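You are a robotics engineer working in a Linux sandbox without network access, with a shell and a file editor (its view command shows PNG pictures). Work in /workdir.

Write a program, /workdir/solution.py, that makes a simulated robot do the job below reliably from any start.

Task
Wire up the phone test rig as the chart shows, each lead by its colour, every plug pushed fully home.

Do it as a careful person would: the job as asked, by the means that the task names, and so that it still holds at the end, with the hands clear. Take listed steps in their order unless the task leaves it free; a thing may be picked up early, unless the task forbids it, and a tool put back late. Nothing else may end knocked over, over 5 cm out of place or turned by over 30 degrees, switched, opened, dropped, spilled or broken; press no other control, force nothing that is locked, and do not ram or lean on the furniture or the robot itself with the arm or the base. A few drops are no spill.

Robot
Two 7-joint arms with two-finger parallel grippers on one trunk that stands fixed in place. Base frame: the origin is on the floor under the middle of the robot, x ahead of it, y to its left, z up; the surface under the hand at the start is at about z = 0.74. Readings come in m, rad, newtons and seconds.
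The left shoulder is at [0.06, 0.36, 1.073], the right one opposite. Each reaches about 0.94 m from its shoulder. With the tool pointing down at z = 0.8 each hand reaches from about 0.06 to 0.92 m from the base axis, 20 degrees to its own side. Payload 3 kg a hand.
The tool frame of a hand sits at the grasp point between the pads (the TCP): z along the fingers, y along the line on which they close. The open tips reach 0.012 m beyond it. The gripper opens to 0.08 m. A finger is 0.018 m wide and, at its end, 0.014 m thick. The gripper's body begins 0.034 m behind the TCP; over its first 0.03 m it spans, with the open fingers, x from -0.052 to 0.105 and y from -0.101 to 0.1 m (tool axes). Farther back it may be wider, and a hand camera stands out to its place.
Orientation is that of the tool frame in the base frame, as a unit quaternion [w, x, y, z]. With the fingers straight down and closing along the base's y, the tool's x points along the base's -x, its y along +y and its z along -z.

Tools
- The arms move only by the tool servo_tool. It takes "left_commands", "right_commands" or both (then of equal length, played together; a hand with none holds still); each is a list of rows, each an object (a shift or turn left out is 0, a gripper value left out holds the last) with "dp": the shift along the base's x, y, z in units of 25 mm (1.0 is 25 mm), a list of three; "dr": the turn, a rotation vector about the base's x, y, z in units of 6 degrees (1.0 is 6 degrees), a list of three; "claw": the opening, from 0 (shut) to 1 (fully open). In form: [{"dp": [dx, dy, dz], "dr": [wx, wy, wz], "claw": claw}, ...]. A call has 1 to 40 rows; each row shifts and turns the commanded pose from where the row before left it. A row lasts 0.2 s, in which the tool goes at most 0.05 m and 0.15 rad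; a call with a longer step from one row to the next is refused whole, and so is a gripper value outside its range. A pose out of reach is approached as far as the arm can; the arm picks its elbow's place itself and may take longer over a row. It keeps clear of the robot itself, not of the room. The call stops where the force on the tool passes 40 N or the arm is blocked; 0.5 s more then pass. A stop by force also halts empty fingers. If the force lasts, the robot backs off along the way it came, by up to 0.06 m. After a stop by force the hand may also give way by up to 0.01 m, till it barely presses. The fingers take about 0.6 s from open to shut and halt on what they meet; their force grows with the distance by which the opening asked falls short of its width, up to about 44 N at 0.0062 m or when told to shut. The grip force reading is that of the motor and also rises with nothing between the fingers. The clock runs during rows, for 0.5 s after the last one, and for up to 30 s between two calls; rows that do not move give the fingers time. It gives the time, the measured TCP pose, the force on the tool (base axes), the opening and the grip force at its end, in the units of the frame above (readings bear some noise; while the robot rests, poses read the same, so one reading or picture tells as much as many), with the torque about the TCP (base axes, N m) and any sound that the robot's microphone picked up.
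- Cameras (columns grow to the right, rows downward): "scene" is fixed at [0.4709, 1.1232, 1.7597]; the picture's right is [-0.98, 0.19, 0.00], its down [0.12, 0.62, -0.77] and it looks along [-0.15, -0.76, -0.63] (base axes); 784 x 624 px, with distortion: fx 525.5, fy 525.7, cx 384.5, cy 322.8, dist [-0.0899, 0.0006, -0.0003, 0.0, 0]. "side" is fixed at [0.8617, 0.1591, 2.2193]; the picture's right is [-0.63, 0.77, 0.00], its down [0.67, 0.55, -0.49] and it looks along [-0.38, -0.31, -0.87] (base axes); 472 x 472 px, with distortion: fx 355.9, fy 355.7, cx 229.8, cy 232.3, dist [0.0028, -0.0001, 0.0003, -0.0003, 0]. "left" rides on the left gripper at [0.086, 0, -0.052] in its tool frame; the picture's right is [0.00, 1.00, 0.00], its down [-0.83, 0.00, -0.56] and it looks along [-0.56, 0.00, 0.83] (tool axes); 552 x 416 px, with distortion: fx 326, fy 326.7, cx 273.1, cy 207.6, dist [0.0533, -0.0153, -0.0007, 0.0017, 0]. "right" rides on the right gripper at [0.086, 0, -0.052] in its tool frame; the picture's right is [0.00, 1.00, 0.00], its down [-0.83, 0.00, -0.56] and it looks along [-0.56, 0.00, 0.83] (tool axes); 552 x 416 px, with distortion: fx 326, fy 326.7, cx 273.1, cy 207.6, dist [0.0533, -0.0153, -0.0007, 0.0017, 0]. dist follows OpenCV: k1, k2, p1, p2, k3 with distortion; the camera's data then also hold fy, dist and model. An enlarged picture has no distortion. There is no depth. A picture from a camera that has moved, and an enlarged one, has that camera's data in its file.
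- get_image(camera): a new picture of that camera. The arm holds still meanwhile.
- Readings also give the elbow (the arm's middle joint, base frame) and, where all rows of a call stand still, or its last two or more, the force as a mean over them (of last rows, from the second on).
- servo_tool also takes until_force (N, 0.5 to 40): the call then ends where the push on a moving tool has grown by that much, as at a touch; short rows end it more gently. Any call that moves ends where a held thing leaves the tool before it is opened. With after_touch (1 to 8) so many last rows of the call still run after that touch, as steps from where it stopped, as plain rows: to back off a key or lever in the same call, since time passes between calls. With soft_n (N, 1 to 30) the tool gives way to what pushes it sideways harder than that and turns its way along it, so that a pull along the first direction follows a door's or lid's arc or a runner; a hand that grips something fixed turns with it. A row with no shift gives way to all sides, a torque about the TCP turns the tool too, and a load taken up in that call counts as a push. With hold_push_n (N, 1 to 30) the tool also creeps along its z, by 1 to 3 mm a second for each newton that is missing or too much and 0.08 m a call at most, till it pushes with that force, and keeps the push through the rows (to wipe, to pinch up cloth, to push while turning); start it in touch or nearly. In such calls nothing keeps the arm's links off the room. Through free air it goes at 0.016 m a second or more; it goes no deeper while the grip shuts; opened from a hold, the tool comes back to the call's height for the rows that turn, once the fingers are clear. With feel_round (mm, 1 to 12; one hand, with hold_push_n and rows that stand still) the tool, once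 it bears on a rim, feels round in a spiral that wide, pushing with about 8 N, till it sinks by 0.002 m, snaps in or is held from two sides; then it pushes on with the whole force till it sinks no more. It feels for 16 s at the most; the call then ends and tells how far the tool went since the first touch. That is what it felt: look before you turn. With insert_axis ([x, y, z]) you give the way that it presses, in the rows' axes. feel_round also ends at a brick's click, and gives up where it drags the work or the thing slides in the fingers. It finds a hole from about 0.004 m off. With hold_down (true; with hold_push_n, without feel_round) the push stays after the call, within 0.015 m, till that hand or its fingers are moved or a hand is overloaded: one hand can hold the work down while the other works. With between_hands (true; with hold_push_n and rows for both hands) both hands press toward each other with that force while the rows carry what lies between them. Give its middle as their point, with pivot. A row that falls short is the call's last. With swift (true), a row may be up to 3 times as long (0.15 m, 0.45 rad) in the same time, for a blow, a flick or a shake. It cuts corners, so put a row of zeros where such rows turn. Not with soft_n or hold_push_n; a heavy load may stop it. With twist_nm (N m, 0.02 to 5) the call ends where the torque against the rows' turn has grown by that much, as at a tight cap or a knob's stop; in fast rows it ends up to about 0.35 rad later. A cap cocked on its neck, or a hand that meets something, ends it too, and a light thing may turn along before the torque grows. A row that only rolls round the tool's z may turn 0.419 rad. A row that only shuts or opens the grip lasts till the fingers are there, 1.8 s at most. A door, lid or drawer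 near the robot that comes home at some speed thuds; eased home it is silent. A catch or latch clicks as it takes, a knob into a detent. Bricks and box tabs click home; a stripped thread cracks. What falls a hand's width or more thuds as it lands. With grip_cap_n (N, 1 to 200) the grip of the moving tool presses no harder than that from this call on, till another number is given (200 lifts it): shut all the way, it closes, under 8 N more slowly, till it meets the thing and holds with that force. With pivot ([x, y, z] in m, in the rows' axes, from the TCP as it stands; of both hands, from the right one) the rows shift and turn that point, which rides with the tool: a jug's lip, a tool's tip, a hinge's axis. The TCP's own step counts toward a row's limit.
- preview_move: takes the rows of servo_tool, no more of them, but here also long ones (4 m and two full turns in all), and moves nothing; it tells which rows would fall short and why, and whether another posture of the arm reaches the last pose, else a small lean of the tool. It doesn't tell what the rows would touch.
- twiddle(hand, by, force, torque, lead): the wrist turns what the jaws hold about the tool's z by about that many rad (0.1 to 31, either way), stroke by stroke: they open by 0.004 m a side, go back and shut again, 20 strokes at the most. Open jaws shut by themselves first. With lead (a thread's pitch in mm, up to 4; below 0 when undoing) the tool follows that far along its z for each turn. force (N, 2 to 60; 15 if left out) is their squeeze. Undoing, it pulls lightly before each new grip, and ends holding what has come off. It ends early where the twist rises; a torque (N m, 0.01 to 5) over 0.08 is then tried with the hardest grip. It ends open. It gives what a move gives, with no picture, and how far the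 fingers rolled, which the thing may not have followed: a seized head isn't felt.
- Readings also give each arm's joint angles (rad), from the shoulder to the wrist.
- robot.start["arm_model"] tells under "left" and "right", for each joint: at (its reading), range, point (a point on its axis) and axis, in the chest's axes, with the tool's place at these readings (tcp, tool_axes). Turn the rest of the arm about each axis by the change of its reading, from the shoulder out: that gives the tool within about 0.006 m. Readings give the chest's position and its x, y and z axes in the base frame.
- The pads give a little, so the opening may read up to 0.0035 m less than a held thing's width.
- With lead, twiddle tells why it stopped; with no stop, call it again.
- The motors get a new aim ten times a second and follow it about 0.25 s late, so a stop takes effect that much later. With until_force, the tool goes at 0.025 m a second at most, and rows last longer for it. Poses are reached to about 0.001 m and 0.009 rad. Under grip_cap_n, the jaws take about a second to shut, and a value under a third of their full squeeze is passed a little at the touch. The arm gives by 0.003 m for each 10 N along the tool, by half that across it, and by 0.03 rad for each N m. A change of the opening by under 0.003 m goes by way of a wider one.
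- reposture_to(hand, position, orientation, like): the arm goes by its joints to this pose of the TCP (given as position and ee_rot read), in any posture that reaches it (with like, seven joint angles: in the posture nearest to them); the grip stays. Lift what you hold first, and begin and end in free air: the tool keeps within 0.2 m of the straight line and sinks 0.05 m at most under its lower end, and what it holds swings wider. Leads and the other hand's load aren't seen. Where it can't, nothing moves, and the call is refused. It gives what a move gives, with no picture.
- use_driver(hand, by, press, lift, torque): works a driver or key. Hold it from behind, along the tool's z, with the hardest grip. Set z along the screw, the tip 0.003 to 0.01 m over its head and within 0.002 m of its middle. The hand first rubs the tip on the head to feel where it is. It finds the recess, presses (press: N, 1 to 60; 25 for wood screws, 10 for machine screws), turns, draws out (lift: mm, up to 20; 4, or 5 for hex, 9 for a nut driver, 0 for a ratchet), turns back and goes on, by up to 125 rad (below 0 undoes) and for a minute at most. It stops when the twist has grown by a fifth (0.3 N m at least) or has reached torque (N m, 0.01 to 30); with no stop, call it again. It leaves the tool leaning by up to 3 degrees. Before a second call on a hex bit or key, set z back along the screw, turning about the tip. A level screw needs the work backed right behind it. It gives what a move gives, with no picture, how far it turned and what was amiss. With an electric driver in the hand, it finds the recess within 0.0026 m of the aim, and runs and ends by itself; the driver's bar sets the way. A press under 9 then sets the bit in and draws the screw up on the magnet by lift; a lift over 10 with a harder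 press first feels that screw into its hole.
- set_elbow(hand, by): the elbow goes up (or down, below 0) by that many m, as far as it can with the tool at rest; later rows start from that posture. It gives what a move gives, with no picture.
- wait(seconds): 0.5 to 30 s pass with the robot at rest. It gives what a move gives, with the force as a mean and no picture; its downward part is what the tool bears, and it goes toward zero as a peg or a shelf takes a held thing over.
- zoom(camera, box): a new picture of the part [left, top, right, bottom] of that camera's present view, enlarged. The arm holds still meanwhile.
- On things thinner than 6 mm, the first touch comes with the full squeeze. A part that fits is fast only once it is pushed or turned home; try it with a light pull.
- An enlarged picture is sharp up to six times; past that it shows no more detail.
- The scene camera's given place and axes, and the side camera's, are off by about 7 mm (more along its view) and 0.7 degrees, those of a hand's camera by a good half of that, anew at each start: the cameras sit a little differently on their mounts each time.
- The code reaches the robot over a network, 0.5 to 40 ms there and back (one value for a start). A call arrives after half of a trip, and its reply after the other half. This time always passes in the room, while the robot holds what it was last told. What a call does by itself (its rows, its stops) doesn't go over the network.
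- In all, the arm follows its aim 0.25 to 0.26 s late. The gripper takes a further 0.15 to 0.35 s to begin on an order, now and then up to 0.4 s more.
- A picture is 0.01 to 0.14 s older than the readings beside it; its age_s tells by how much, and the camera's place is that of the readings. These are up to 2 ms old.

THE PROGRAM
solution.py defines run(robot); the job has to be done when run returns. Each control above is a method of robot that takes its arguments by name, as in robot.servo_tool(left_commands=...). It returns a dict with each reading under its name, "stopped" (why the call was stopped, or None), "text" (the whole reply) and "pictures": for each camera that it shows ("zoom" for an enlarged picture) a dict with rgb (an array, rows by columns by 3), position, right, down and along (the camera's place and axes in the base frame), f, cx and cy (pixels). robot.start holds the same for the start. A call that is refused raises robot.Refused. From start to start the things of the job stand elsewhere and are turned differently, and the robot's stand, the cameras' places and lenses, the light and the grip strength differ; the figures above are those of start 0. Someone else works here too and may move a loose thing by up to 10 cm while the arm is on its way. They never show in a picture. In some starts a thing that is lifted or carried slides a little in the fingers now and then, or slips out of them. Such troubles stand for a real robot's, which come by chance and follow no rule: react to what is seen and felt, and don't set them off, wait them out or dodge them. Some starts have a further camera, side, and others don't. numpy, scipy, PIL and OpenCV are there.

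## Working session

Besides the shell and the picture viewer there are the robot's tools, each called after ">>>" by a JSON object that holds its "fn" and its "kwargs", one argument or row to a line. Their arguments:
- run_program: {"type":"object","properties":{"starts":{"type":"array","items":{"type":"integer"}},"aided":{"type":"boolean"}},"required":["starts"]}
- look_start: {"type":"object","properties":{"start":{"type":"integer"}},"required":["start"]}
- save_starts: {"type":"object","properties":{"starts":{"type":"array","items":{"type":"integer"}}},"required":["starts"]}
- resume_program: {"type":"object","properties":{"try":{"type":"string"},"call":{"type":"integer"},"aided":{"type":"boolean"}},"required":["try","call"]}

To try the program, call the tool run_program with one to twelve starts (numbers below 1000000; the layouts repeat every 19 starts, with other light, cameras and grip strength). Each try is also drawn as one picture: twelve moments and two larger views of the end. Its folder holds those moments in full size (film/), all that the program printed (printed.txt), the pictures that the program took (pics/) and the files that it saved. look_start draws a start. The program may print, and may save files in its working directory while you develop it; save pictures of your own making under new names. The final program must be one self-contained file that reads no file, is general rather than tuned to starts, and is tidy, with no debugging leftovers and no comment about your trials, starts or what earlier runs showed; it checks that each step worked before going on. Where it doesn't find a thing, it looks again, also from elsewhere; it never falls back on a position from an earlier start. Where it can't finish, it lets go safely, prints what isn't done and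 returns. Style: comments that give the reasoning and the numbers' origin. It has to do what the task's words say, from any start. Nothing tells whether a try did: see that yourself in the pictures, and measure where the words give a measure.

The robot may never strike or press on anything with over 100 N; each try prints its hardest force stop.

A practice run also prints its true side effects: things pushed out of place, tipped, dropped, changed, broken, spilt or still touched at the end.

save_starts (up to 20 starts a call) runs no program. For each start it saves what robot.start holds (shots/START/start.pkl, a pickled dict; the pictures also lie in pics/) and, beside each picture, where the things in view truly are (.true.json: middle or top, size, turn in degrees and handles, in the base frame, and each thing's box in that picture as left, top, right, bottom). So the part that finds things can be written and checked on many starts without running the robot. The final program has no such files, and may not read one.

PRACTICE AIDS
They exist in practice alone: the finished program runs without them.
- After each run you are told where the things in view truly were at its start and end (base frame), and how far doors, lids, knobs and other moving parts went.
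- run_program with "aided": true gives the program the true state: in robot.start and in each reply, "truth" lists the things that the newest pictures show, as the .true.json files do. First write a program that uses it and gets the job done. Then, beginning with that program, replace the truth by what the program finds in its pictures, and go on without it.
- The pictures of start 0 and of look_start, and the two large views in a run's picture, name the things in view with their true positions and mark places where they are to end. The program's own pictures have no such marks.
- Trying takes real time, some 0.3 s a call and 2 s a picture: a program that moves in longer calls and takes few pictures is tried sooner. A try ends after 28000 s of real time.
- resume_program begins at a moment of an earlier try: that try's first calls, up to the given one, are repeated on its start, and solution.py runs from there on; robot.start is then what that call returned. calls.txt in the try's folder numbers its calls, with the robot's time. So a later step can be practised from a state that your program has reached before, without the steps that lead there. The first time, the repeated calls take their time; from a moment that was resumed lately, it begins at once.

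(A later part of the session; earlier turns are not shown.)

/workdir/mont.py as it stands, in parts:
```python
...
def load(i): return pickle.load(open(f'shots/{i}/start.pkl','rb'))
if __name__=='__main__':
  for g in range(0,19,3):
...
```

>>> {"fn": "run_program", "kwargs": {
  "starts": [0],
  "aided": true
}}

```text
start 0: the program ran to its end; ended at 8 s after 14 calls; force stops 0; side effects: none; picture: runs/002_start0/film.png
truly, at the start (base frame, m): black test lead middle [0.514, 0.303, 0.743]; black plug middle [0.621, 0.37, 0.745], turned -66.0 degrees; black plug middle [0.633, 0.329, 0.745], turned -66.0 degrees; red test lead middle [0.504, 0.247, 0.744]; red plug middle [0.621, 0.289, 0.745], turned -79.0 degrees; red plug middle [0.629, 0.248, 0.745], turned -81.0 degrees; yellow test lead middle [0.53, 0.177, 0.743]; yellow plug middle [0.653, 0.183, 0.745], turned -101.0 degrees; yellow plug middle [0.651, 0.155, 0.746], turned -89.0 degrees; green test lead middle [0.538, 0.156, 0.745]; green plug middle [0.649, 0.099, 0.745], turned -124.0 degrees; green plug middle [0.623, 0.067, 0.745], turned -123.0 degrees; blue test lead middle [0.51, -0.008, 0.742]; blue plug middle [0.633, -0.019, 0.746], turned -105.0 degrees; blue plug middle [0.622, -0.059, 0.746], turned -105.0 degrees; pink test lead middle [0.526, -0.152, 0.742]
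truly, at the end (base frame, m): black test lead middle [0.514, 0.303, 0.743]; black plug middle [0.621, 0.37, 0.745], turned -66.0 degrees; black plug middle [0.633, 0.329, 0.745], turned -66.0 degrees; red test lead middle [0.504, 0.247, 0.744]; red plug middle [0.621, 0.289, 0.745], turned -79.0 degrees; red plug middle [0.629, 0.248, 0.745], turned -81.0 degrees; yellow test lead middle [0.53, 0.177, 0.743]; yellow plug middle [0.653, 0.183, 0.745], turned -101.0 degrees; yellow plug middle [0.651, 0.155, 0.746], turned -89.0 degrees; green test lead middle [0.538, 0.156, 0.745]; green plug middle [0.649, 0.099, 0.745], turned -124.0 degrees; green plug middle [0.623, 0.067, 0.745], turned -123.0 degrees; blue test lead middle [0.51, -0.008, 0.742]; blue plug middle [0.633, -0.019, 0.746], turned -105.0 degrees; blue plug middle [0.622, -0.059, 0.746], turned -105.0 degrees; pink test lead middle [0.526, -0.152, 0.742]
, 'centre': [0.514, 0.303, 0.743], 'corners': [[0.611, 0.32, 0.745], [0.599, 0.36, 0.745], [0.432, 0.288, 0.742], [0.445, 0.259, 0.743]], 'top_z': 0.746}, {'name': 'black plug', 'centre': [0.621, 0.37, 0.745], 'size': [0.011, 0.011, 0.053], 'yaw': -66.0, 'tilt': 90, 'foot_top_z': [0.74, 0.751]}, {'name': 'black plug', 'centre': [0.633, 0.329, 0.745], 'size': [0.011, 0.011, 0.053], 'yaw': -66.0, 'tilt': 90, 'foot_top_z': [0.74, 0.751]}, {'name': 'red test lead', 'centre': [0.504, 0.247, 0.744], 'corners': [[0.605, 0.244, 0.746], [0.597, 0.284, 0.745], [0.418, 0.248, 0.748], [0.422, 0.22, 0.745]], 'top_z': 0.748}, {'name': 'red plug', 'centre': [0.621, 0.289, 0.745], 'size': [0.011, 0.011, 0.053], 'yaw': -79.0, 'tilt': 90, 'foot_top_z': [0.74, 0.751]}, {'name': 'red plug', 'centre': [0.629, 0.248, 0.745], 'size': [0.011, 0.011, 0.053], 'yaw': -81.0, 'tilt':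 90, 'foot_top_z': [0.74, 0.751]}, {'name': 'yellow test lead', 'centre': [0.53, 0.177, 0.743], 'corners': [[0.629, 0.187, 0.745], [0.447, 0.192, 0.742], [0.445, 0.165, 0.742], [0.627, 0.154, 0.747]], 'top_z': 0.747}, {'name': 'yellow plug', 'centre': [0.653, 0.183, 0.745], 'size': [0.011, 0.011, 0.053], 'yaw': -101.0, 'tilt': 90, 'foot_top_z': [0.74, 0.751]}, {'name': 'yellow plug', 'centre': [0.651, 0.155, 0.746], 'size': [0.011, 0.011, 0.053], 'yaw': -89.0, 'tilt': 87, 'foot_top_z': [0.739, 0.753]}, {'name': 'green test lead', 'centre': [0.538, 0.156, 0.745], 'corners': [[0.629, 0.112, 0.745], [0.488, 0.22, 0.747], [0.466, 0.192, 0.747], [0.603, 0.081, 0.745]], 'top_z': 0.747}, {'name': 'green plug', 'centre': [0.649, 0.099, 0.745], 'size': [0.011, 0.011, 0.053], 'yaw': -124.0, 'tilt': 90, 'foot_top_z': [0.74, 0.751]}, {'name': 'green plug', 'centre': [0.623, 0.067, 0.745], 'size': [0.011, 0.011, 0.053], 'yaw': -123.0, 'tilt': 90, 'foot_top_z': [0.74, 0.751]}, {'name': 'blue test lead', 'centre': [0.51, -0.008, 0.742], 'corners': [[0.61, -0.013, 0.746], [0.435, 0.027, 0.742], [0.423, -0.002, 0.742], [0.6, -0.053, 0.746]], 'top_z': 0.746}, {'name': 'blue plug', 'centre': [0.633, -0.019, 0.746], 'size': [0.015, 0.012, 0.05], 'yaw': -105.0, 'tilt': 90, 'foot_top_z': [0.74, 0.752]}, {'name': 'blue plug', 'centre': [0.622, -0.059, 0.746], 'size': [0.015, 0.012, 0.05], 'yaw': -105.0, 'tilt': 90, 'foot_top_z': [0.74, 0.752]}, {'name': 'pink test lead', 'centre': [0.526, -0.152, 0.742], 'corners': [[0.626, -0.149, 0.745], [0.616, -0.108, 0.745], [0.443, -0.158, 0.742], [0.447, -0.189, 0.742]], 'top_z': 0.745}]
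```

```bash
cd /workdir; ls runs runs/002_start0 runs/002_start0/*/; cat runs/002_start0/calls.txt | cut -c1-200; tail -n +2 runs/002_start0/printed.txt | cut -c1-600 | head -70
```

```text
runs:
002_start0

runs/002_start0:
calls.txt
film
film.png
pics
printed.txt
solution.py

runs/002_start0/film/:
00_0s.png
01_0s.png
02_0s.png
03_5s.png
04_5s.png
05_5s.png
06_5s.png
07_5s.png
08_5s.png
09_8s.png
10_8s.png
11_8s.png

runs/002_start0/pics/:
000_left.json
000_left.png
000_right.json
000_right.png
000_scene.json
000_scene.png
000_side.json
000_side.png
002_right.json
002_right.png
003_zoom.json
003_zoom.png
005_right.json
005_right.png
006_zoom.json
006_zoom.png
007_zoom.json
007_zoom.png
010_right.json
010_right.png
012_left.json
012_left.png
013_zoom.json
013_zoom.png
014_zoom.json
014_zoom.png
015_zoom.json
015_zoom.png
1 1.6 s servo_tool
2 1.7 s get_image
3 1.8 s zoom
4 3.3 s servo_tool
5 3.4 s get_image
6 3.4 s zoom
7 3.5 s zoom
8 5.4 s servo_tool
9 5.5 s get_image
10 7.6 s servo_tool
11 7.7 s get_image
12 7.7 s zoom
13 7.8 s zoom
14 7.8 s zoom
time: 1.6
left_position: [0.5681, 0.2173, 1.0743]
left_ee_rot: [0.0, 0.0, 1.0, 0.0]
left_contact_force: [0.0, 0.0, 0.4]
left_torque: [-0.01, -0.01, 0.0]
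left_width: 0.0798
left_grip_force: 0.0
left_joint angles: [0.18, -0.059, 0.093, 2.131, 0.005, 1.07, 0.269]
left_elbow: [0.1194, 0.3405, 1.3939]
right_position: [0.5983, -0.1492, 0.9535]
right_ee_rot: [0.217, 0.0, 0.976, -0.003]
right_contact_force: [-0.7, 0.3, -0.2]
right_torque: [-0.04, 0.02, 0.03]
right_width: 0.08
right_grip_force: 0.1
right_joint angles: [0.229, 0.147, 0.117, 2.344, -0.616, 0.288, 0.902]
right_elbow: [0.1822, -0.321, 1.3755]
right joints allow a turn about the tool's z of: [1.222, -4.712]
chest position: [-0.0003, -0.0001, 1.0729]
chest axes: [[1.0, 0.0, 0.0002], [0.0, 1.0, 0.0001], [-0.0002, -0.0001, 1.0]] ['stopped', 'text', 'time', 'left_position', 'left_ee_rot', 'left_contact_force', 'left_torque', 'left_width', 'left_grip_force', 'left_joint angles', 'left_elbow', 'right_position', 'right_ee_rot', 'right_contact_force', 'right_torque', 'right_width', 'right_grip_force', 'right_joint angles', 'right_elbow', "right joints allow a turn about the tool's z of", 'chest position', 'chest axes', 'truth', 'pictures'] []
taken ['stopped', 'text', 'taken', 'truth', 'pictures']
2.02 times; it has an f, cx and cy of its own {'position': array([ 0.498 , -0.1498,  0.9634]), 'right': array([-0.0012,  1.    , -0.0047]), 'down': array([0.5107, 0.0047, 0.8597]), 'along': array([ 0.8597, -0.0013, -0.5107]), 'f': 658.0, 'cx': 270.8, 'cy': 207.5, 'age_s': 0.092}
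time: 3.3
left_position: [0.5682, 0.2173, 1.0742]
left_ee_rot: [0.0, 0.0, 1.0, 0.0]
left_contact_force: [-0.6, 0.0, -0.6]
left_torque: [0.0, -0.03, -0.01]
left_width: 0.0798
left_grip_force: 0.1
left_joint angles: [0.18, -0.059, 0.093, 2.131, 0.005, 1.07, 0.269]
left_elbow: [0.1194, 0.3405, 1.3939]
right_position: [0.6534, -0.1501, 0.7961]
right_ee_rot: [-0.002, 0.002, 1.0, 0.005]
right_contact_force: [-0.3, -0.6, 0.5]
right_torque: [0.02, 0.0, -0.01]
right_width: 0.08
right_grip_force: 0.1
right_joint angles: [0.087, 0.674, 0.255, 1.885, -0.258, 0.614, 0.504]
right_elbow: [0.3171, -0.3166, 1.2731]
right joints allow a turn about the tool's z of: [2.269, -4.538]
chest position: [-0.0002, -0.0001, 1.0729]
chest axes: [[1.0, 0.0001, 0.0002], [-0.0001, 1.0, 0.0001], [-0.0002, -0.0001, 1.0]] ['stopped', 'text', 'time', 'left_position', 'left_ee_rot', 'left_contact_force', 'left_torque', 'left_width', 'left_grip_force', 'left_joint angles', 'left_elbow', 'right_position', 'right_ee_rot', 'right_contact_force', 'right_torque', 'right_width', 'right_grip_force', 'right_joint angles', 'right_elbow', "right joints allow a turn about the tool's z of", 'chest position', 'chest axes', 'truth', 'pictures'] []
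time: 5.4
left_position: [0.5686, 0.2175, 1.0738]
left_ee_rot: [0.0, 0.0, 1.0, 0.0]
left_contact_force: [0.1, 0.2, -0.3]
left_torque: [0.01, -0.02, -0.01]
left_width: 0.0798
left_grip_force: 0.0
left_joint angles: [0.18, -0.058, 0.093, 2.129, 0.007, 1.07, 0.269]
left_elbow: [0.1194, 0.3405, 1.3939]
right_position: [0.614, -0.2511, 1.0538]
right_ee_rot: [0.261, -0.002, 0.965, -0.003]
right_contact_force: [0.0, 0.5, -0.9]
right_torque: [0.0, 0.0, 0.01]
right_width: 0.08
right_grip_force: 0.1
right_joint angles: [-0.005, -0.099, 0.19, 2.424, -0.269, 0.305, 0.421]
right_elbow: [0.1088, -0.348, 1.3967]
right joints allow a turn about the tool's z of: [1.745, -4.189]
chest position: [0.0002, 0.0, 1.0729]
chest axes: [[1.0, -0.0001, -0.0002], [0.0001, 1.0, 0.0], [0.0002, 0.0, 1.0]] ['stopped', 'text', 'time', 'left_position', 'left_ee_rot', 'left_contact_force', 'left_torque', 'left_width', 'left_grip_force', 'left_joint angles', 'left_elbow', 'right_position', 'right_ee_rot', 'right_contact_force', 'right_torque', 'right_width', 'right_grip_force', 'right_joint angles', 'right_elbow', "right joints allow a turn about the tool's z of", 'chest position', 'chest axes', 'truth', 'pictures'] []
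time: 7.6
left_position: [0.6597, 0.1955, 0.8017]
left_ee_rot: [-0.001, 0.0, 1.0, 0.0]
left_contact_force: [-0.2, 0.1, 0.1]
left_torque: [0.02, -0.02, 0.01]
left_width: 0.0798
left_grip_force: 0.2
left_joint angles: [0.202, 0.625, 0.066, 1.925, -0.068, 0.595, 0.311]
```

```bash
cd /workdir; cat > tile.py <<'E'
import sys,cv2,numpy as np
# tile.py out cols [r] files...
def tile(ims,cols):
    H=max(i.shape[0] for i in ims);W=max(i.shape[1] for i in ims)
    rows=(len(ims)+cols-1)//cols
    o=np.zeros((rows*H,cols*W,3),np.uint8)
    for k,i in enumerate(ims): o[k//cols*H:k//cols*H+i.shape[0],k%cols*W:k%cols*W+i.shape[1]]=i
    return o
if __name__=='__main__':
    out=sys.argv[1];cols=int(sys.argv[2]);fs=sys.argv[3:]
    r=fs[0]=='r'
    if r: fs=fs[1:]
    ims=[]
    for f in fs:
        i=cv2.imread(f)
        if r: i=i[::-1,::-1].copy()
        cv2.putText(i,f.split('/')[-1][:-4],(3,12),0,0.45,(0,255,255),1)
        ims.append(i)
    cv2.imwrite(out,tile(ims,cols))
E
P=runs/002_start0/pics; python3 tile.py v/a.png 3 r $P/002_right.png $P/003_zoom.png $P/005_right.png $P/006_zoom.png $P/007_zoom.png $P/010_right.png $P/012_left.png $P/013_zoom.png;  python3 tile.py v/b.png 2 $P/014_zoom.png $P/015_zoom.png; cat $P/007_zoom.json $P/005_right.json
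```

```text
{"position": [0.5668, -0.151, 0.8477], "right": [0.0025, 0.9999, 0.0102], "down": [0.8291, -0.0078, 0.5591], "along": [0.5592, 0.0071, -0.8291], "f": 1949.7, "cx": 259.1, "cy": 342.9, "age_s": 0.101}{"position": [0.5669, -0.1509, 0.8482], "right": [0.0021, 0.9999, 0.0104], "down": [0.8291, -0.0075, 0.559], "along": [0.5591, 0.0074, -0.8291], "f": 326.0, "cx": 273.1, "cy": 207.6, "fy": 326.7, "dist": [0.0533, -0.0153, -0.0007, 0.0017, 0], "model": "radial", "age_s": 0.091}
```

View /workdir/v/a.png

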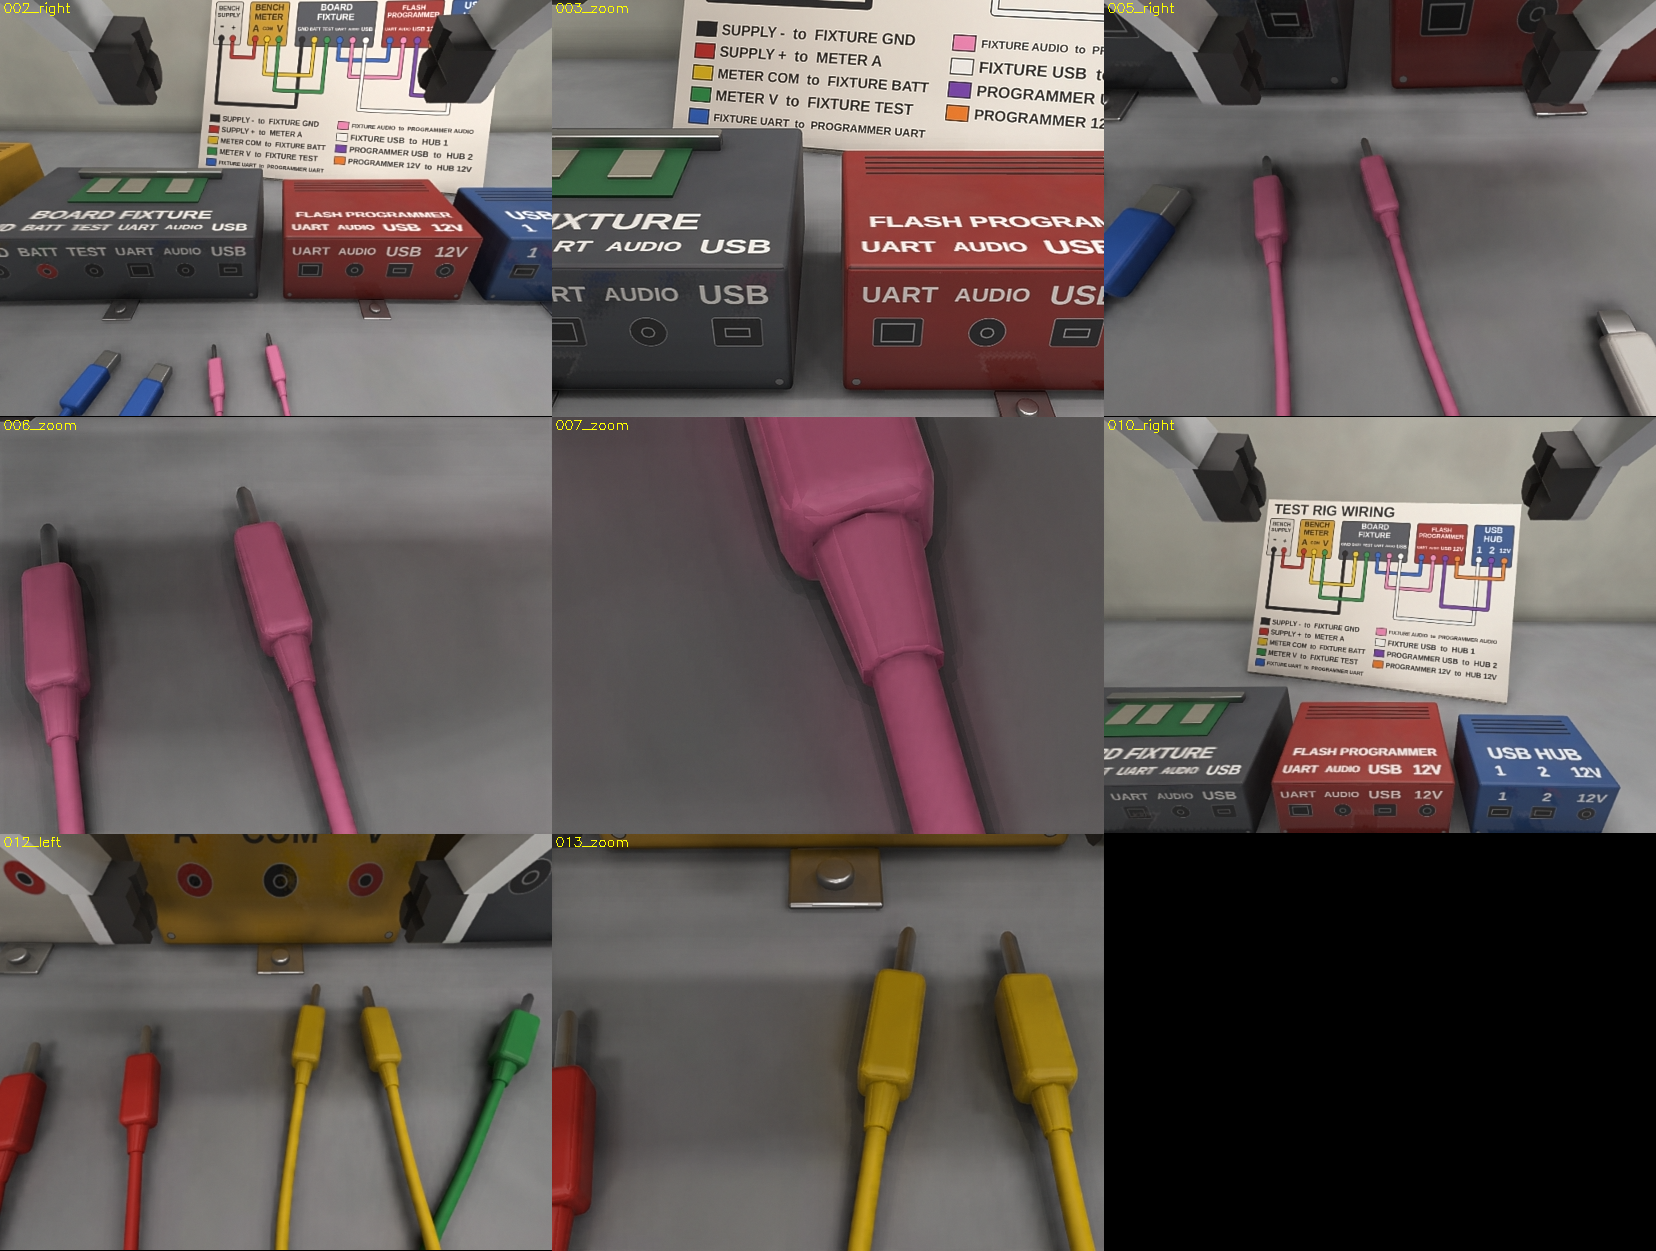

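View /workdir/v/b.png

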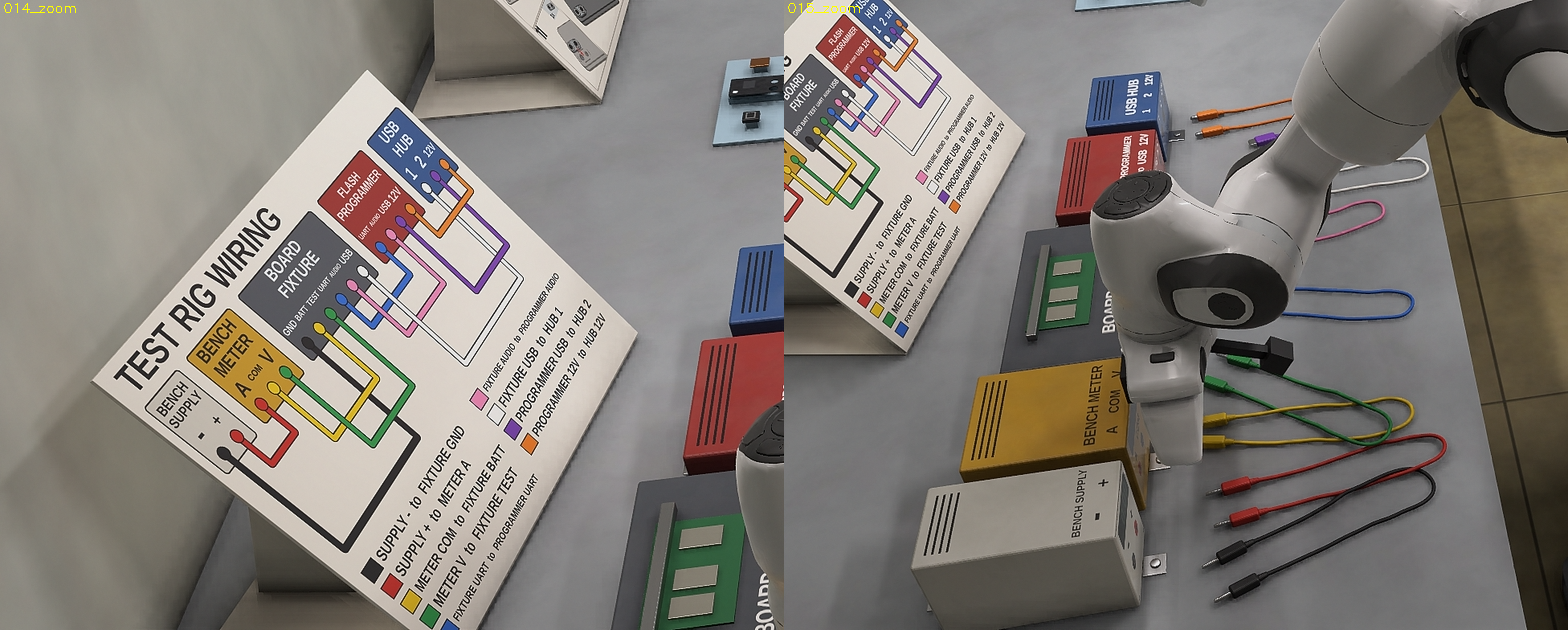

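```bash
cd /workdir; cat > solution.py <<'E'
import numpy as np, pickle
from scipy.spatial.transform import Rotation as Rot
def run(robot):
    s=robot.start
    def rot(q): return Rot.from_quat([q[1],q[2],q[3],q[0]])
    cmd={h:(np.array(s[h+'_position']),rot(s[h+'_ee_rot'])) for h in('left','right')}
    def rep(hand,r):
        p,R=cmd[hand]
        print(hand,r['time'],'err mm',np.round((np.array(r[hand+'_position'])-p)*1e3,1),np.round((rot(r[hand+'_ee_rot'])*R.inv()).as_rotvec()*1e3),r[hand+'_joint angles'],r[hand+'_contact_force'],r['stopped'])
    def go(hand,p,R,claw=None,extra=0):
        p0,R0=cmd[hand]
        dp=np.array(p)-p0; dr=(R*R0.inv()).as_rotvec()
        n=int(max(1,np.ceil(np.linalg.norm(dp)/0.04),np.ceil(np.linalg.norm(dr)/0.12)))
        row=dict(dp=list(dp/n/0.025),dr=list(np.degrees(dr)/n/6))
        if claw is not None: row['claw']=claw
        r=robot.servo_tool(**{hand+'_commands':[row]*n+[{}]*extra})
        cmd[hand]=(np.array(p),R)
        rep(hand,r)
        r=robot.wait(seconds=0.5); rep(hand,r)
    D=rot([0,0,1,0])
    def O(tilt,yaw=0,roll=0): return Rot.from_euler('z',yaw,degrees=True)*Rot.from_euler('y',-tilt,degrees=True)*D*Rot.from_euler('z',roll,degrees=True)
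    def pic(h,z=True):
        robot.get_image(camera=h)
        if z: robot.zoom(camera=h,box=[138,104,414,312])
    go('right',[0.55,-0.2,0.98],D,claw=0.2)
    go('left',[0.55,0.1,1.03],O(56,-90))
    pic('left')
    go('right',[0.55,-0.2,0.98],O(0,90))
    pic('left')
    robot.zoom(camera='left',box=[230,120,322,190])
    go('left',[0.55,0.3,1.0],D)
    go('right',[0.55,-0.2,0.98],D,claw=1)
    for y in (0.29,0.19,0.07):
        go('left',[0.64,y,0.85],O(25)); pic('left')
    go('left',[0.64,0.13,0.87],O(20,25)); pic('left')
    go('left',[0.64,0.2,0.87],O(20,-25)); pic('left')
    go('left',[0.70,0.2,0.92],O(0,0)); pic('left')
    go('left',[0.55,0.35,1.0],D)
    for y in (0.07,-0.05,-0.2,-0.33):
        go('right',[0.64,y,0.85],O(25)); pic('right')
    go('right',[0.64,-0.25,0.87],O(20,25)); pic('right')
    go('right',[0.64,-0.15,0.87],O(20,-25)); pic('right')
    go('right',[0.70,-0.2,0.92],O(0,0)); pic('right')
    go('right',[0.6,-0.2,0.92],O(0,0,-90))
    go('right',[0.6,-0.2,0.92],O(0,0,-179)); pic('right')
    go('right',[0.64,-0.2,0.85],O(35,0,-179)); pic('right')
    go('right',[0.45,-0.2,0.82],O(35,0,-179)); pic('right',0)
E
```

```text
(no output)
```

>>> {"fn": "run_program", "kwargs": {
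  "starts": [0]
}}

```text
start 0: the program ran to its end; ended at 73 s after 82 calls; force stops 0; side effects: none; picture: runs/003_start0/film.png
truly, at the start (base frame, m): black test lead middle [0.514, 0.303, 0.743]; black plug middle [0.621, 0.37, 0.745], turned -66.0 degrees; black plug middle [0.633, 0.329, 0.745], turned -66.0 degrees; red test lead middle [0.504, 0.247, 0.744]; red plug middle [0.621, 0.289, 0.745], turned -79.0 degrees; red plug middle [0.629, 0.248, 0.745], turned -81.0 degrees; yellow test lead middle [0.53, 0.177, 0.743]; yellow plug middle [0.653, 0.183, 0.745], turned -101.0 degrees; yellow plug middle [0.651, 0.155, 0.746], turned -89.0 degrees; green test lead middle [0.538, 0.156, 0.745]; green plug middle [0.649, 0.099, 0.745], turned -124.0 degrees; green plug middle [0.623, 0.067, 0.745], turned -123.0 degrees; blue test lead middle [0.51, -0.008, 0.742]; blue plug middle [0.633, -0.019, 0.746], turned -105.0 degrees; blue plug middle [0.622, -0.059, 0.746], turned -105.0 degrees; pink test lead middle [0.526, -0.152, 0.742]
truly, at the end (base frame, m): black test lead middle [0.514, 0.303, 0.743]; black plug middle [0.621, 0.37, 0.745], turned -66.0 degrees; black plug middle [0.633, 0.329, 0.745], turned -66.0 degrees; red test lead middle [0.504, 0.247, 0.744]; red plug middle [0.621, 0.289, 0.745], turned -79.0 degrees; red plug middle [0.629, 0.248, 0.745], turned -81.0 degrees; yellow test lead middle [0.53, 0.177, 0.743]; yellow plug middle [0.653, 0.183, 0.745], turned -101.0 degrees; yellow plug middle [0.651, 0.155, 0.746], turned -89.0 degrees; green test lead middle [0.538, 0.156, 0.745]; green plug middle [0.649, 0.099, 0.745], turned -124.0 degrees; green plug middle [0.623, 0.067, 0.745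], turned -123.0 degrees; blue test lead middle [0.51, -0.008, 0.742]; blue plug middle [0.633, -0.019, 0.746], turned -105.0 degrees; blue plug middle [0.622, -0.059, 0.746], turned -105.0 degrees; pink test lead middle [0.526, -0.152, 0.742]
. 1. 2.] [0.688, 0.698, -0.047, 1.738, -0.592, 0.419, 1.166] [0.5, 0.6, 0.8] None
right 44.2 err mm [-0.7  2.   2.2] [3. 1. 5.] [0.572, 0.548, -0.112, 2.025, -0.651, 0.227, 1.096] [0.2, 0.4, -0.4] None
right 45.2 err mm [-0.3  1.7  2. ] [2. 1. 2.] [0.572, 0.548, -0.112, 2.021, -0.649, 0.232, 1.096] [0.5, -0.9, 0.2] None
right 46.7 err mm [-2.6 -0.5  2.2] [3. 1. 5.] [0.346, 0.436, -0.154, 2.255, -0.693, 0.037, 0.904] [0.1, 0.1, 0.5] None
right 47.8 err mm [-2.2 -0.5  2.1] [2. 1. 2.] [0.349, 0.438, -0.155, 2.253, -0.693, 0.04, 0.908] [0.4, -0.3, -1.2] None
right 49.2 err mm [-3.   2.9  4.4] [1. 1. 4.] [-0.044, 0.398, -0.002, 2.34, -0.66, -0.038, 0.616] [-0.7, 0.8, 0.4] None
right 50.2 err mm [-2.8  1.9  4.3] [2. 1. 2.] [-0.04, 0.398, -0.005, 2.339, -0.66, -0.037, 0.618] [0.4, -0.3, -0.2] None
right 51.7 err mm [ 0.4 -0.3  0. ] [-2.  0.  4.] [-0.45, 0.445, 0.559, 2.272, -0.532, 0.187, 0.096] [-0.2, 0.2, -0.1] None
right 52.8 err mm [ 0.1 -0.4 -0.4] [1. 1. 0.] [-0.45, 0.445, 0.559, 2.272, -0.531, 0.185, 0.096] [-0.4, 1.2, -0.4] None
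right 55.0 err mm [ 0.1 -0.5  1.2] [ 2. -2. -5.] [0.269, 0.428, 0.084, 2.101, -0.682, 0.45, 1.379] [0.9, 0.8, 0.7] None
right 56.1 err mm [ 0.  -0.1  1.4] [ 1. -1. -2.] [0.269, 0.428, 0.086, 2.103, -0.682, 0.447, 1.375] [-0.3, -0.3, -0.5] None
right 57.9 err mm [-0.4 -0.7  1.2] [0. 2. 2.] [-0.094, 0.532, 0.382, 1.761, -0.244, 0.895, 0.393] [0.4, -0.3, 0.5] None
right 59.0 err mm [-0.6 -0.3  0.9] [2. 2. 0.] [-0.094, 0.532, 0.382, 1.763, -0.244, 0.894, 0.394] [0.3, 0.6, 0.5] None
right 62.4 err mm [0.2 0.2 0. ] [-3.  0.  1.] [-0.419, 0.333, 0.721, 2.152, -0.321, 0.763, -1.063] [-0.5, -0.6, -0.3] None
right 63.5 err mm [0.2 0.4 0.2] [-1.  1. -1.] [-0.419, 0.333, 0.721, 2.152, -0.319, 0.763, -1.059] [-1.2, 0.3, 0.2] None
right 66.6 err mm [0.1 0.6 1.6] [ 2. -4.  3.] [-0.677, 0.445, 0.995, 2.142, -0.52, 0.813, -2.484] [-0.6, 0.1, 0.8] None
right 67.7 err mm [0.2 0.5 1.6] [ 2. -4. -3.] [-0.677, 0.445, 0.995, 2.142, -0.518, 0.813, -2.482] [0.5, 0.6, 0.0] None
right 69.6 err mm [ 0.3  1.6 -0.4] [ 2. -0.  3.] [-0.216, 0.508, 0.405, 2.117, -1.859, 0.246, -1.255] [-0.1, 0.2, -1.1] None
right 70.7 err mm [ 0.5  1.4 -0.1] [-0.  2.  3.] [-0.216, 0.508, 0.405, 2.117, -1.854, 0.246, -1.26] [0.6, 0.5, 0.8] None
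right 72.3 err mm [0.8 3.  0.7] [ 0. -5.  1.] [-0.246, 0.239, 0.572, 2.602, -2.314, 0.387, -0.588] [0.6, 0.5, 0.4] None
right 73.4 err mm [0.9 3.4 0.6] [-0.  2.  3.] [-0.246, 0.241, 0.571, 2.599, -2.307, 0.384, -0.597] [-0.7, 0.6, 0.3] None
```

```bash
cd /workdir; ls runs runs/003*/pics | grep -v json | tr '\n' ' '; cat runs/003*/printed.txt
```

```text
runs: 002_start0 003_start0  runs/003_start0/pics: 000_left.png 000_right.png 000_scene.png 000_side.png 006_left.png 007_zoom.png 011_left.png 012_zoom.png 013_zoom.png 021_left.png 022_zoom.png 026_left.png 027_zoom.png 030_left.png 031_zoom.png 035_left.png 036_zoom.png 039_left.png 040_zoom.png 044_left.png 045_zoom.png 051_right.png 052_zoom.png 055_right.png 056_zoom.png 060_right.png 061_zoom.png 064_right.png 065_zoom.png 068_right.png 070_zoom.png 073_right.png 074_zoom.png 078_right.png 079_zoom.png 085_right.png 086_zoom.png 090_right.png 091_zoom.png 094_right.png right 1.4 err mm [-1.7 -1.4  4.9] [-2.  2. -2.] [0.183, 0.01, 0.131, 2.295, -0.002, 0.84, 0.316] [-0.4, -0.4, -0.4] None
right 2.5 err mm [-1.4 -1.7  4.5] [ 0.  4. -2.] [0.182, 0.01, 0.131, 2.295, 0.0, 0.84, 0.316] [-0.2, 0.6, 0.0] None
left 6.0 err mm [0.  0.2 1.1] [ 0. -3.  0.] [0.363, 0.035, -0.094, 2.283, 1.258, 0.998, -2.143] [-0.1, 0.9, 0.3] None
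left 7.1 err mm [0.1 0.7 0.9] [-1. -1.  4.] [0.363, 0.033, -0.094, 2.283, 1.258, 0.998, -2.14] [0.2, -0.2, 0.3] None
right 10.5 err mm [-0.2  0.6  0.4] [-4.  1.  3.] [0.168, 0.023, 0.15, 2.293, -0.009, 0.829, -1.248] [0.6, 0.3, -0.2] None
right 11.6 err mm [-0.2  0.5  0.4] [-4.  1. -1.] [0.168, 0.021, 0.15, 2.293, -0.009, 0.829, -1.246] [-0.7, -0.6, 0.9] None
left 15.4 err mm [ 0.9 -1.   0.6] [-2.  2.  4.] [0.096, -0.068, 0.028, 2.344, 0.005, 0.867, 0.122] [0.3, -0.4, 0.2] None
left 16.5 err mm [ 0.9 -1.3  1. ] [-4.  0.  2.] [0.096, -0.068, 0.028, 2.344, 0.007, 0.866, 0.122] [0.1, 0.5, -0.6] None
right 19.8 err mm [-0.3  0.2  0.2] [-2.  2. -8.] [0.183, 0.021, 0.133, 2.295, -0.005, 0.827, 0.326] [-0.5, 0.6, 0.6] None
right 20.9 err mm [-0.3  0.2  0.3] [-2.  2. -4.] [0.183, 0.021, 0.134, 2.295, -0.005, 0.827, 0.323] [-0.9, -0.4, 0.3] None
left 22.6 err mm [0.7 1.9 0.2] [2. 1. 2.] [0.241, 0.415, -0.155, 2.351, -0.257, -0.056, 0.374] [-0.2, 0.6, 1.1] None
left 23.6 err mm [0.5 2.3 0.2] [2. 1. 2.] [0.243, 0.415, -0.159, 2.353, -0.258, -0.058, 0.374] [-0.5, 0.2, -0.2] None
left 24.9 err mm [ 1.1 -0.7 -2. ] [3. 1. 5.] [0.597, 0.473, -0.319, 2.271, -0.206, 0.007, 0.552] [0.3, 0.8, 0.2] None
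left 25.9 err mm [ 0.9 -0.5 -2. ] [2. 1. 2.] [0.592, 0.473, -0.316, 2.272, -0.208, 0.003, 0.548] [0.3, 0.8, 0.6] None
left 27.2 err mm [ 0.3 -0.4 -0.3] [3. 1. 5.] [0.853, 0.569, -0.389, 2.094, -0.168, 0.145, 0.726] [0.0, 0.6, -0.8] None
left 28.2 err mm [ 0.  -0.6 -0.2] [2. 1. 2.] [0.852, 0.567, -0.387, 2.098, -0.169, 0.14, 0.724] [-0.2, 0.0, 0.3] None
left 29.7 err mm [0.4 0.1 1.7] [ 0. -3. -5.] [0.93, 0.504, -0.529, 2.11, -0.08, 0.368, 0.988] [-0.1, 0.0, -0.2] None
left 30.7 err mm [0.5 0.5 1.7] [-1. -1. -3.] [0.929, 0.504, -0.529, 2.11, -0.079, 0.368, 0.99] [-0.2, 0.6, -0.2] None
left 33.0 err mm [0.7 1.  1.9] [-1. -3. -4.] [0.087, 0.387, 0.173, 2.265, 0.035, 0.148, -0.237] [-0.1, 0.2, -0.4] None
left 34.0 err mm [0.8 1.  2.1] [-3. -2. -0.] [0.091, 0.387, 0.171, 2.265, 0.035, 0.148, -0.232] [0.0, -0.3, 0.6] None
left 35.8 err mm [ 0.9  0.4 -0.1] [ 2.  4. -2.] [0.258, 0.506, -0.016, 1.758, 0.009, 0.881, 0.237] [0.4, 0.5, -0.6] None
left 36.8 err mm [0.8 0.4 0.3] [ 2.  2. -4.] [0.257, 0.504, -0.014, 1.759, 0.009, 0.88, 0.236] [-0.3, 0.9, 0.0] None
left 38.7 err mm [ 1.6  2.1 -1.2] [-2.  0. -4.] [0.117, -0.075, -0.101, 2.358, -0.009, 0.859, 0.019] [0.7, -0.4, 0.0] None
left 39.8 err mm [ 2.   1.8 -1.1] [ 2.  2. -4.] [0.119, -0.072, -0.101, 2.353, -0.01, 0.862, 0.021] [0.1, -0.2, -0.4] None
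right 41.9 err mm [-1.3  0.2  1. ] [0. 3. 0.] [0.686, 0.696, -0.045, 1.738, -0.59, 0.424, 1.164] [0.1, 0.2, 0.9] None
right 42.9 err mm [-1.5  1.1  0.4] [2. 1. 2.] [0.688, 0.698, -0.047, 1.738, -0.592, 0.419, 1.166] [0.5, 0.6, 0.8] None
right 44.2 err mm [-0.7  2.   2.2] [3. 1. 5.] [0.572, 0.548, -0.112, 2.025, -0.651, 0.227, 1.096] [0.2, 0.4, -0.4] None
right 45.2 err mm [-0.3  1.7  2. ] [2. 1. 2.] [0.572, 0.548, -0.112, 2.021, -0.649, 0.232, 1.096] [0.5, -0.9, 0.2] None
right 46.7 err mm [-2.6 -0.5  2.2] [3. 1. 5.] [0.346, 0.436, -0.154, 2.255, -0.693, 0.037, 0.904] [0.1, 0.1, 0.5] None
right 47.8 err mm [-2.2 -0.5  2.1] [2. 1. 2.] [0.349, 0.438, -0.155, 2.253, -0.693, 0.04, 0.908] [0.4, -0.3, -1.2] None
right 49.2 err mm [-3.   2.9  4.4] [1. 1. 4.] [-0.044, 0.398, -0.002, 2.34, -0.66, -0.038, 0.616] [-0.7, 0.8, 0.4] None
right 50.2 err mm [-2.8  1.9  4.3] [2. 1. 2.] [-0.04, 0.398, -0.005, 2.339, -0.66, -0.037, 0.618] [0.4, -0.3, -0.2] None
right 51.7 err mm [ 0.4 -0.3  0. ] [-2.  0.  4.] [-0.45, 0.445, 0.559, 2.272, -0.532, 0.187, 0.096] [-0.2, 0.2, -0.1] None
right 52.8 err mm [ 0.1 -0.4 -0.4] [1. 1. 0.] [-0.45, 0.445, 0.559, 2.272, -0.531, 0.185, 0.096] [-0.4, 1.2, -0.4] None
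right 55.0 err mm [ 0.1 -0.5  1.2] [ 2. -2. -5.] [0.269, 0.428, 0.084, 2.101, -0.682, 0.45, 1.379] [0.9, 0.8, 0.7] None
right 56.1 err mm [ 0.  -0.1  1.4] [ 1. -1. -2.] [0.269, 0.428, 0.086, 2.103, -0.682, 0.447, 1.375] [-0.3, -0.3, -0.5] None
right 57.9 err mm [-0.4 -0.7  1.2] [0. 2. 2.] [-0.094, 0.532, 0.382, 1.761, -0.244, 0.895, 0.393] [0.4, -0.3, 0.5] None
right 59.0 err mm [-0.6 -0.3  0.9] [2. 2. 0.] [-0.094, 0.532, 0.382, 1.763, -0.244, 0.894, 0.394] [0.3, 0.6, 0.5] None
right 62.4 err mm [0.2 0.2 0. ] [-3.  0.  1.] [-0.419, 0.333, 0.721, 2.152, -0.321, 0.763, -1.063] [-0.5, -0.6, -0.3] None
right 63.5 err mm [0.2 0.4 0.2] [-1.  1. -1.] [-0.419, 0.333, 0.721, 2.152, -0.319, 0.763, -1.059] [-1.2, 0.3, 0.2] None
right 66.6 err mm [0.1 0.6 1.6] [ 2. -4.  3.] [-0.677, 0.445, 0.995, 2.142, -0.52, 0.813, -2.484] [-0.6, 0.1, 0.8] None
right 67.7 err mm [0.2 0.5 1.6] [ 2. -4. -3.] [-0.677, 0.445, 0.995, 2.142, -0.518, 0.813, -2.482] [0.5, 0.6, 0.0] None
right 69.6 err mm [ 0.3  1.6 -0.4] [ 2. -0.  3.] [-0.216, 0.508, 0.405, 2.117, -1.859, 0.246, -1.255] [-0.1, 0.2, -1.1] None
right 70.7 err mm [ 0.5  1.4 -0.1] [-0.  2.  3.] [-0.216, 0.508, 0.405, 2.117, -1.854, 0.246, -1.26] [0.6, 0.5, 0.8] None
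right 72.3 err mm [0.8 3.  0.7] [ 0. -5.  1.] [-0.246, 0.239, 0.572, 2.602, -2.314, 0.387, -0.588] [0.6, 0.5, 0.4] None
right 73.4 err mm [0.9 3.4 0.6] [-0.  2.  3.] [-0.246, 0.241, 0.571, 2.599, -2.307, 0.384, -0.597] [-0.7, 0.6, 0.3] None
```

```bash
cd /workdir; P=runs/003_start0/pics; python3 tile.py v/a.png 3 r $P/006_left.png $P/007_zoom.png $P/011_left.png $P/012_zoom.png $P/013_zoom.png $P/085_right.png $P/090_right.png $P/091_zoom.png $P/094_right.png;  python3 tile.py v/b.png 3 r $P/02[16]_left.png $P/03[059]_left.png $P/044_left.png $P/05[15]_right.png $P/06[048]_right.png $P/078_right.png
```

```text
(no output)
```

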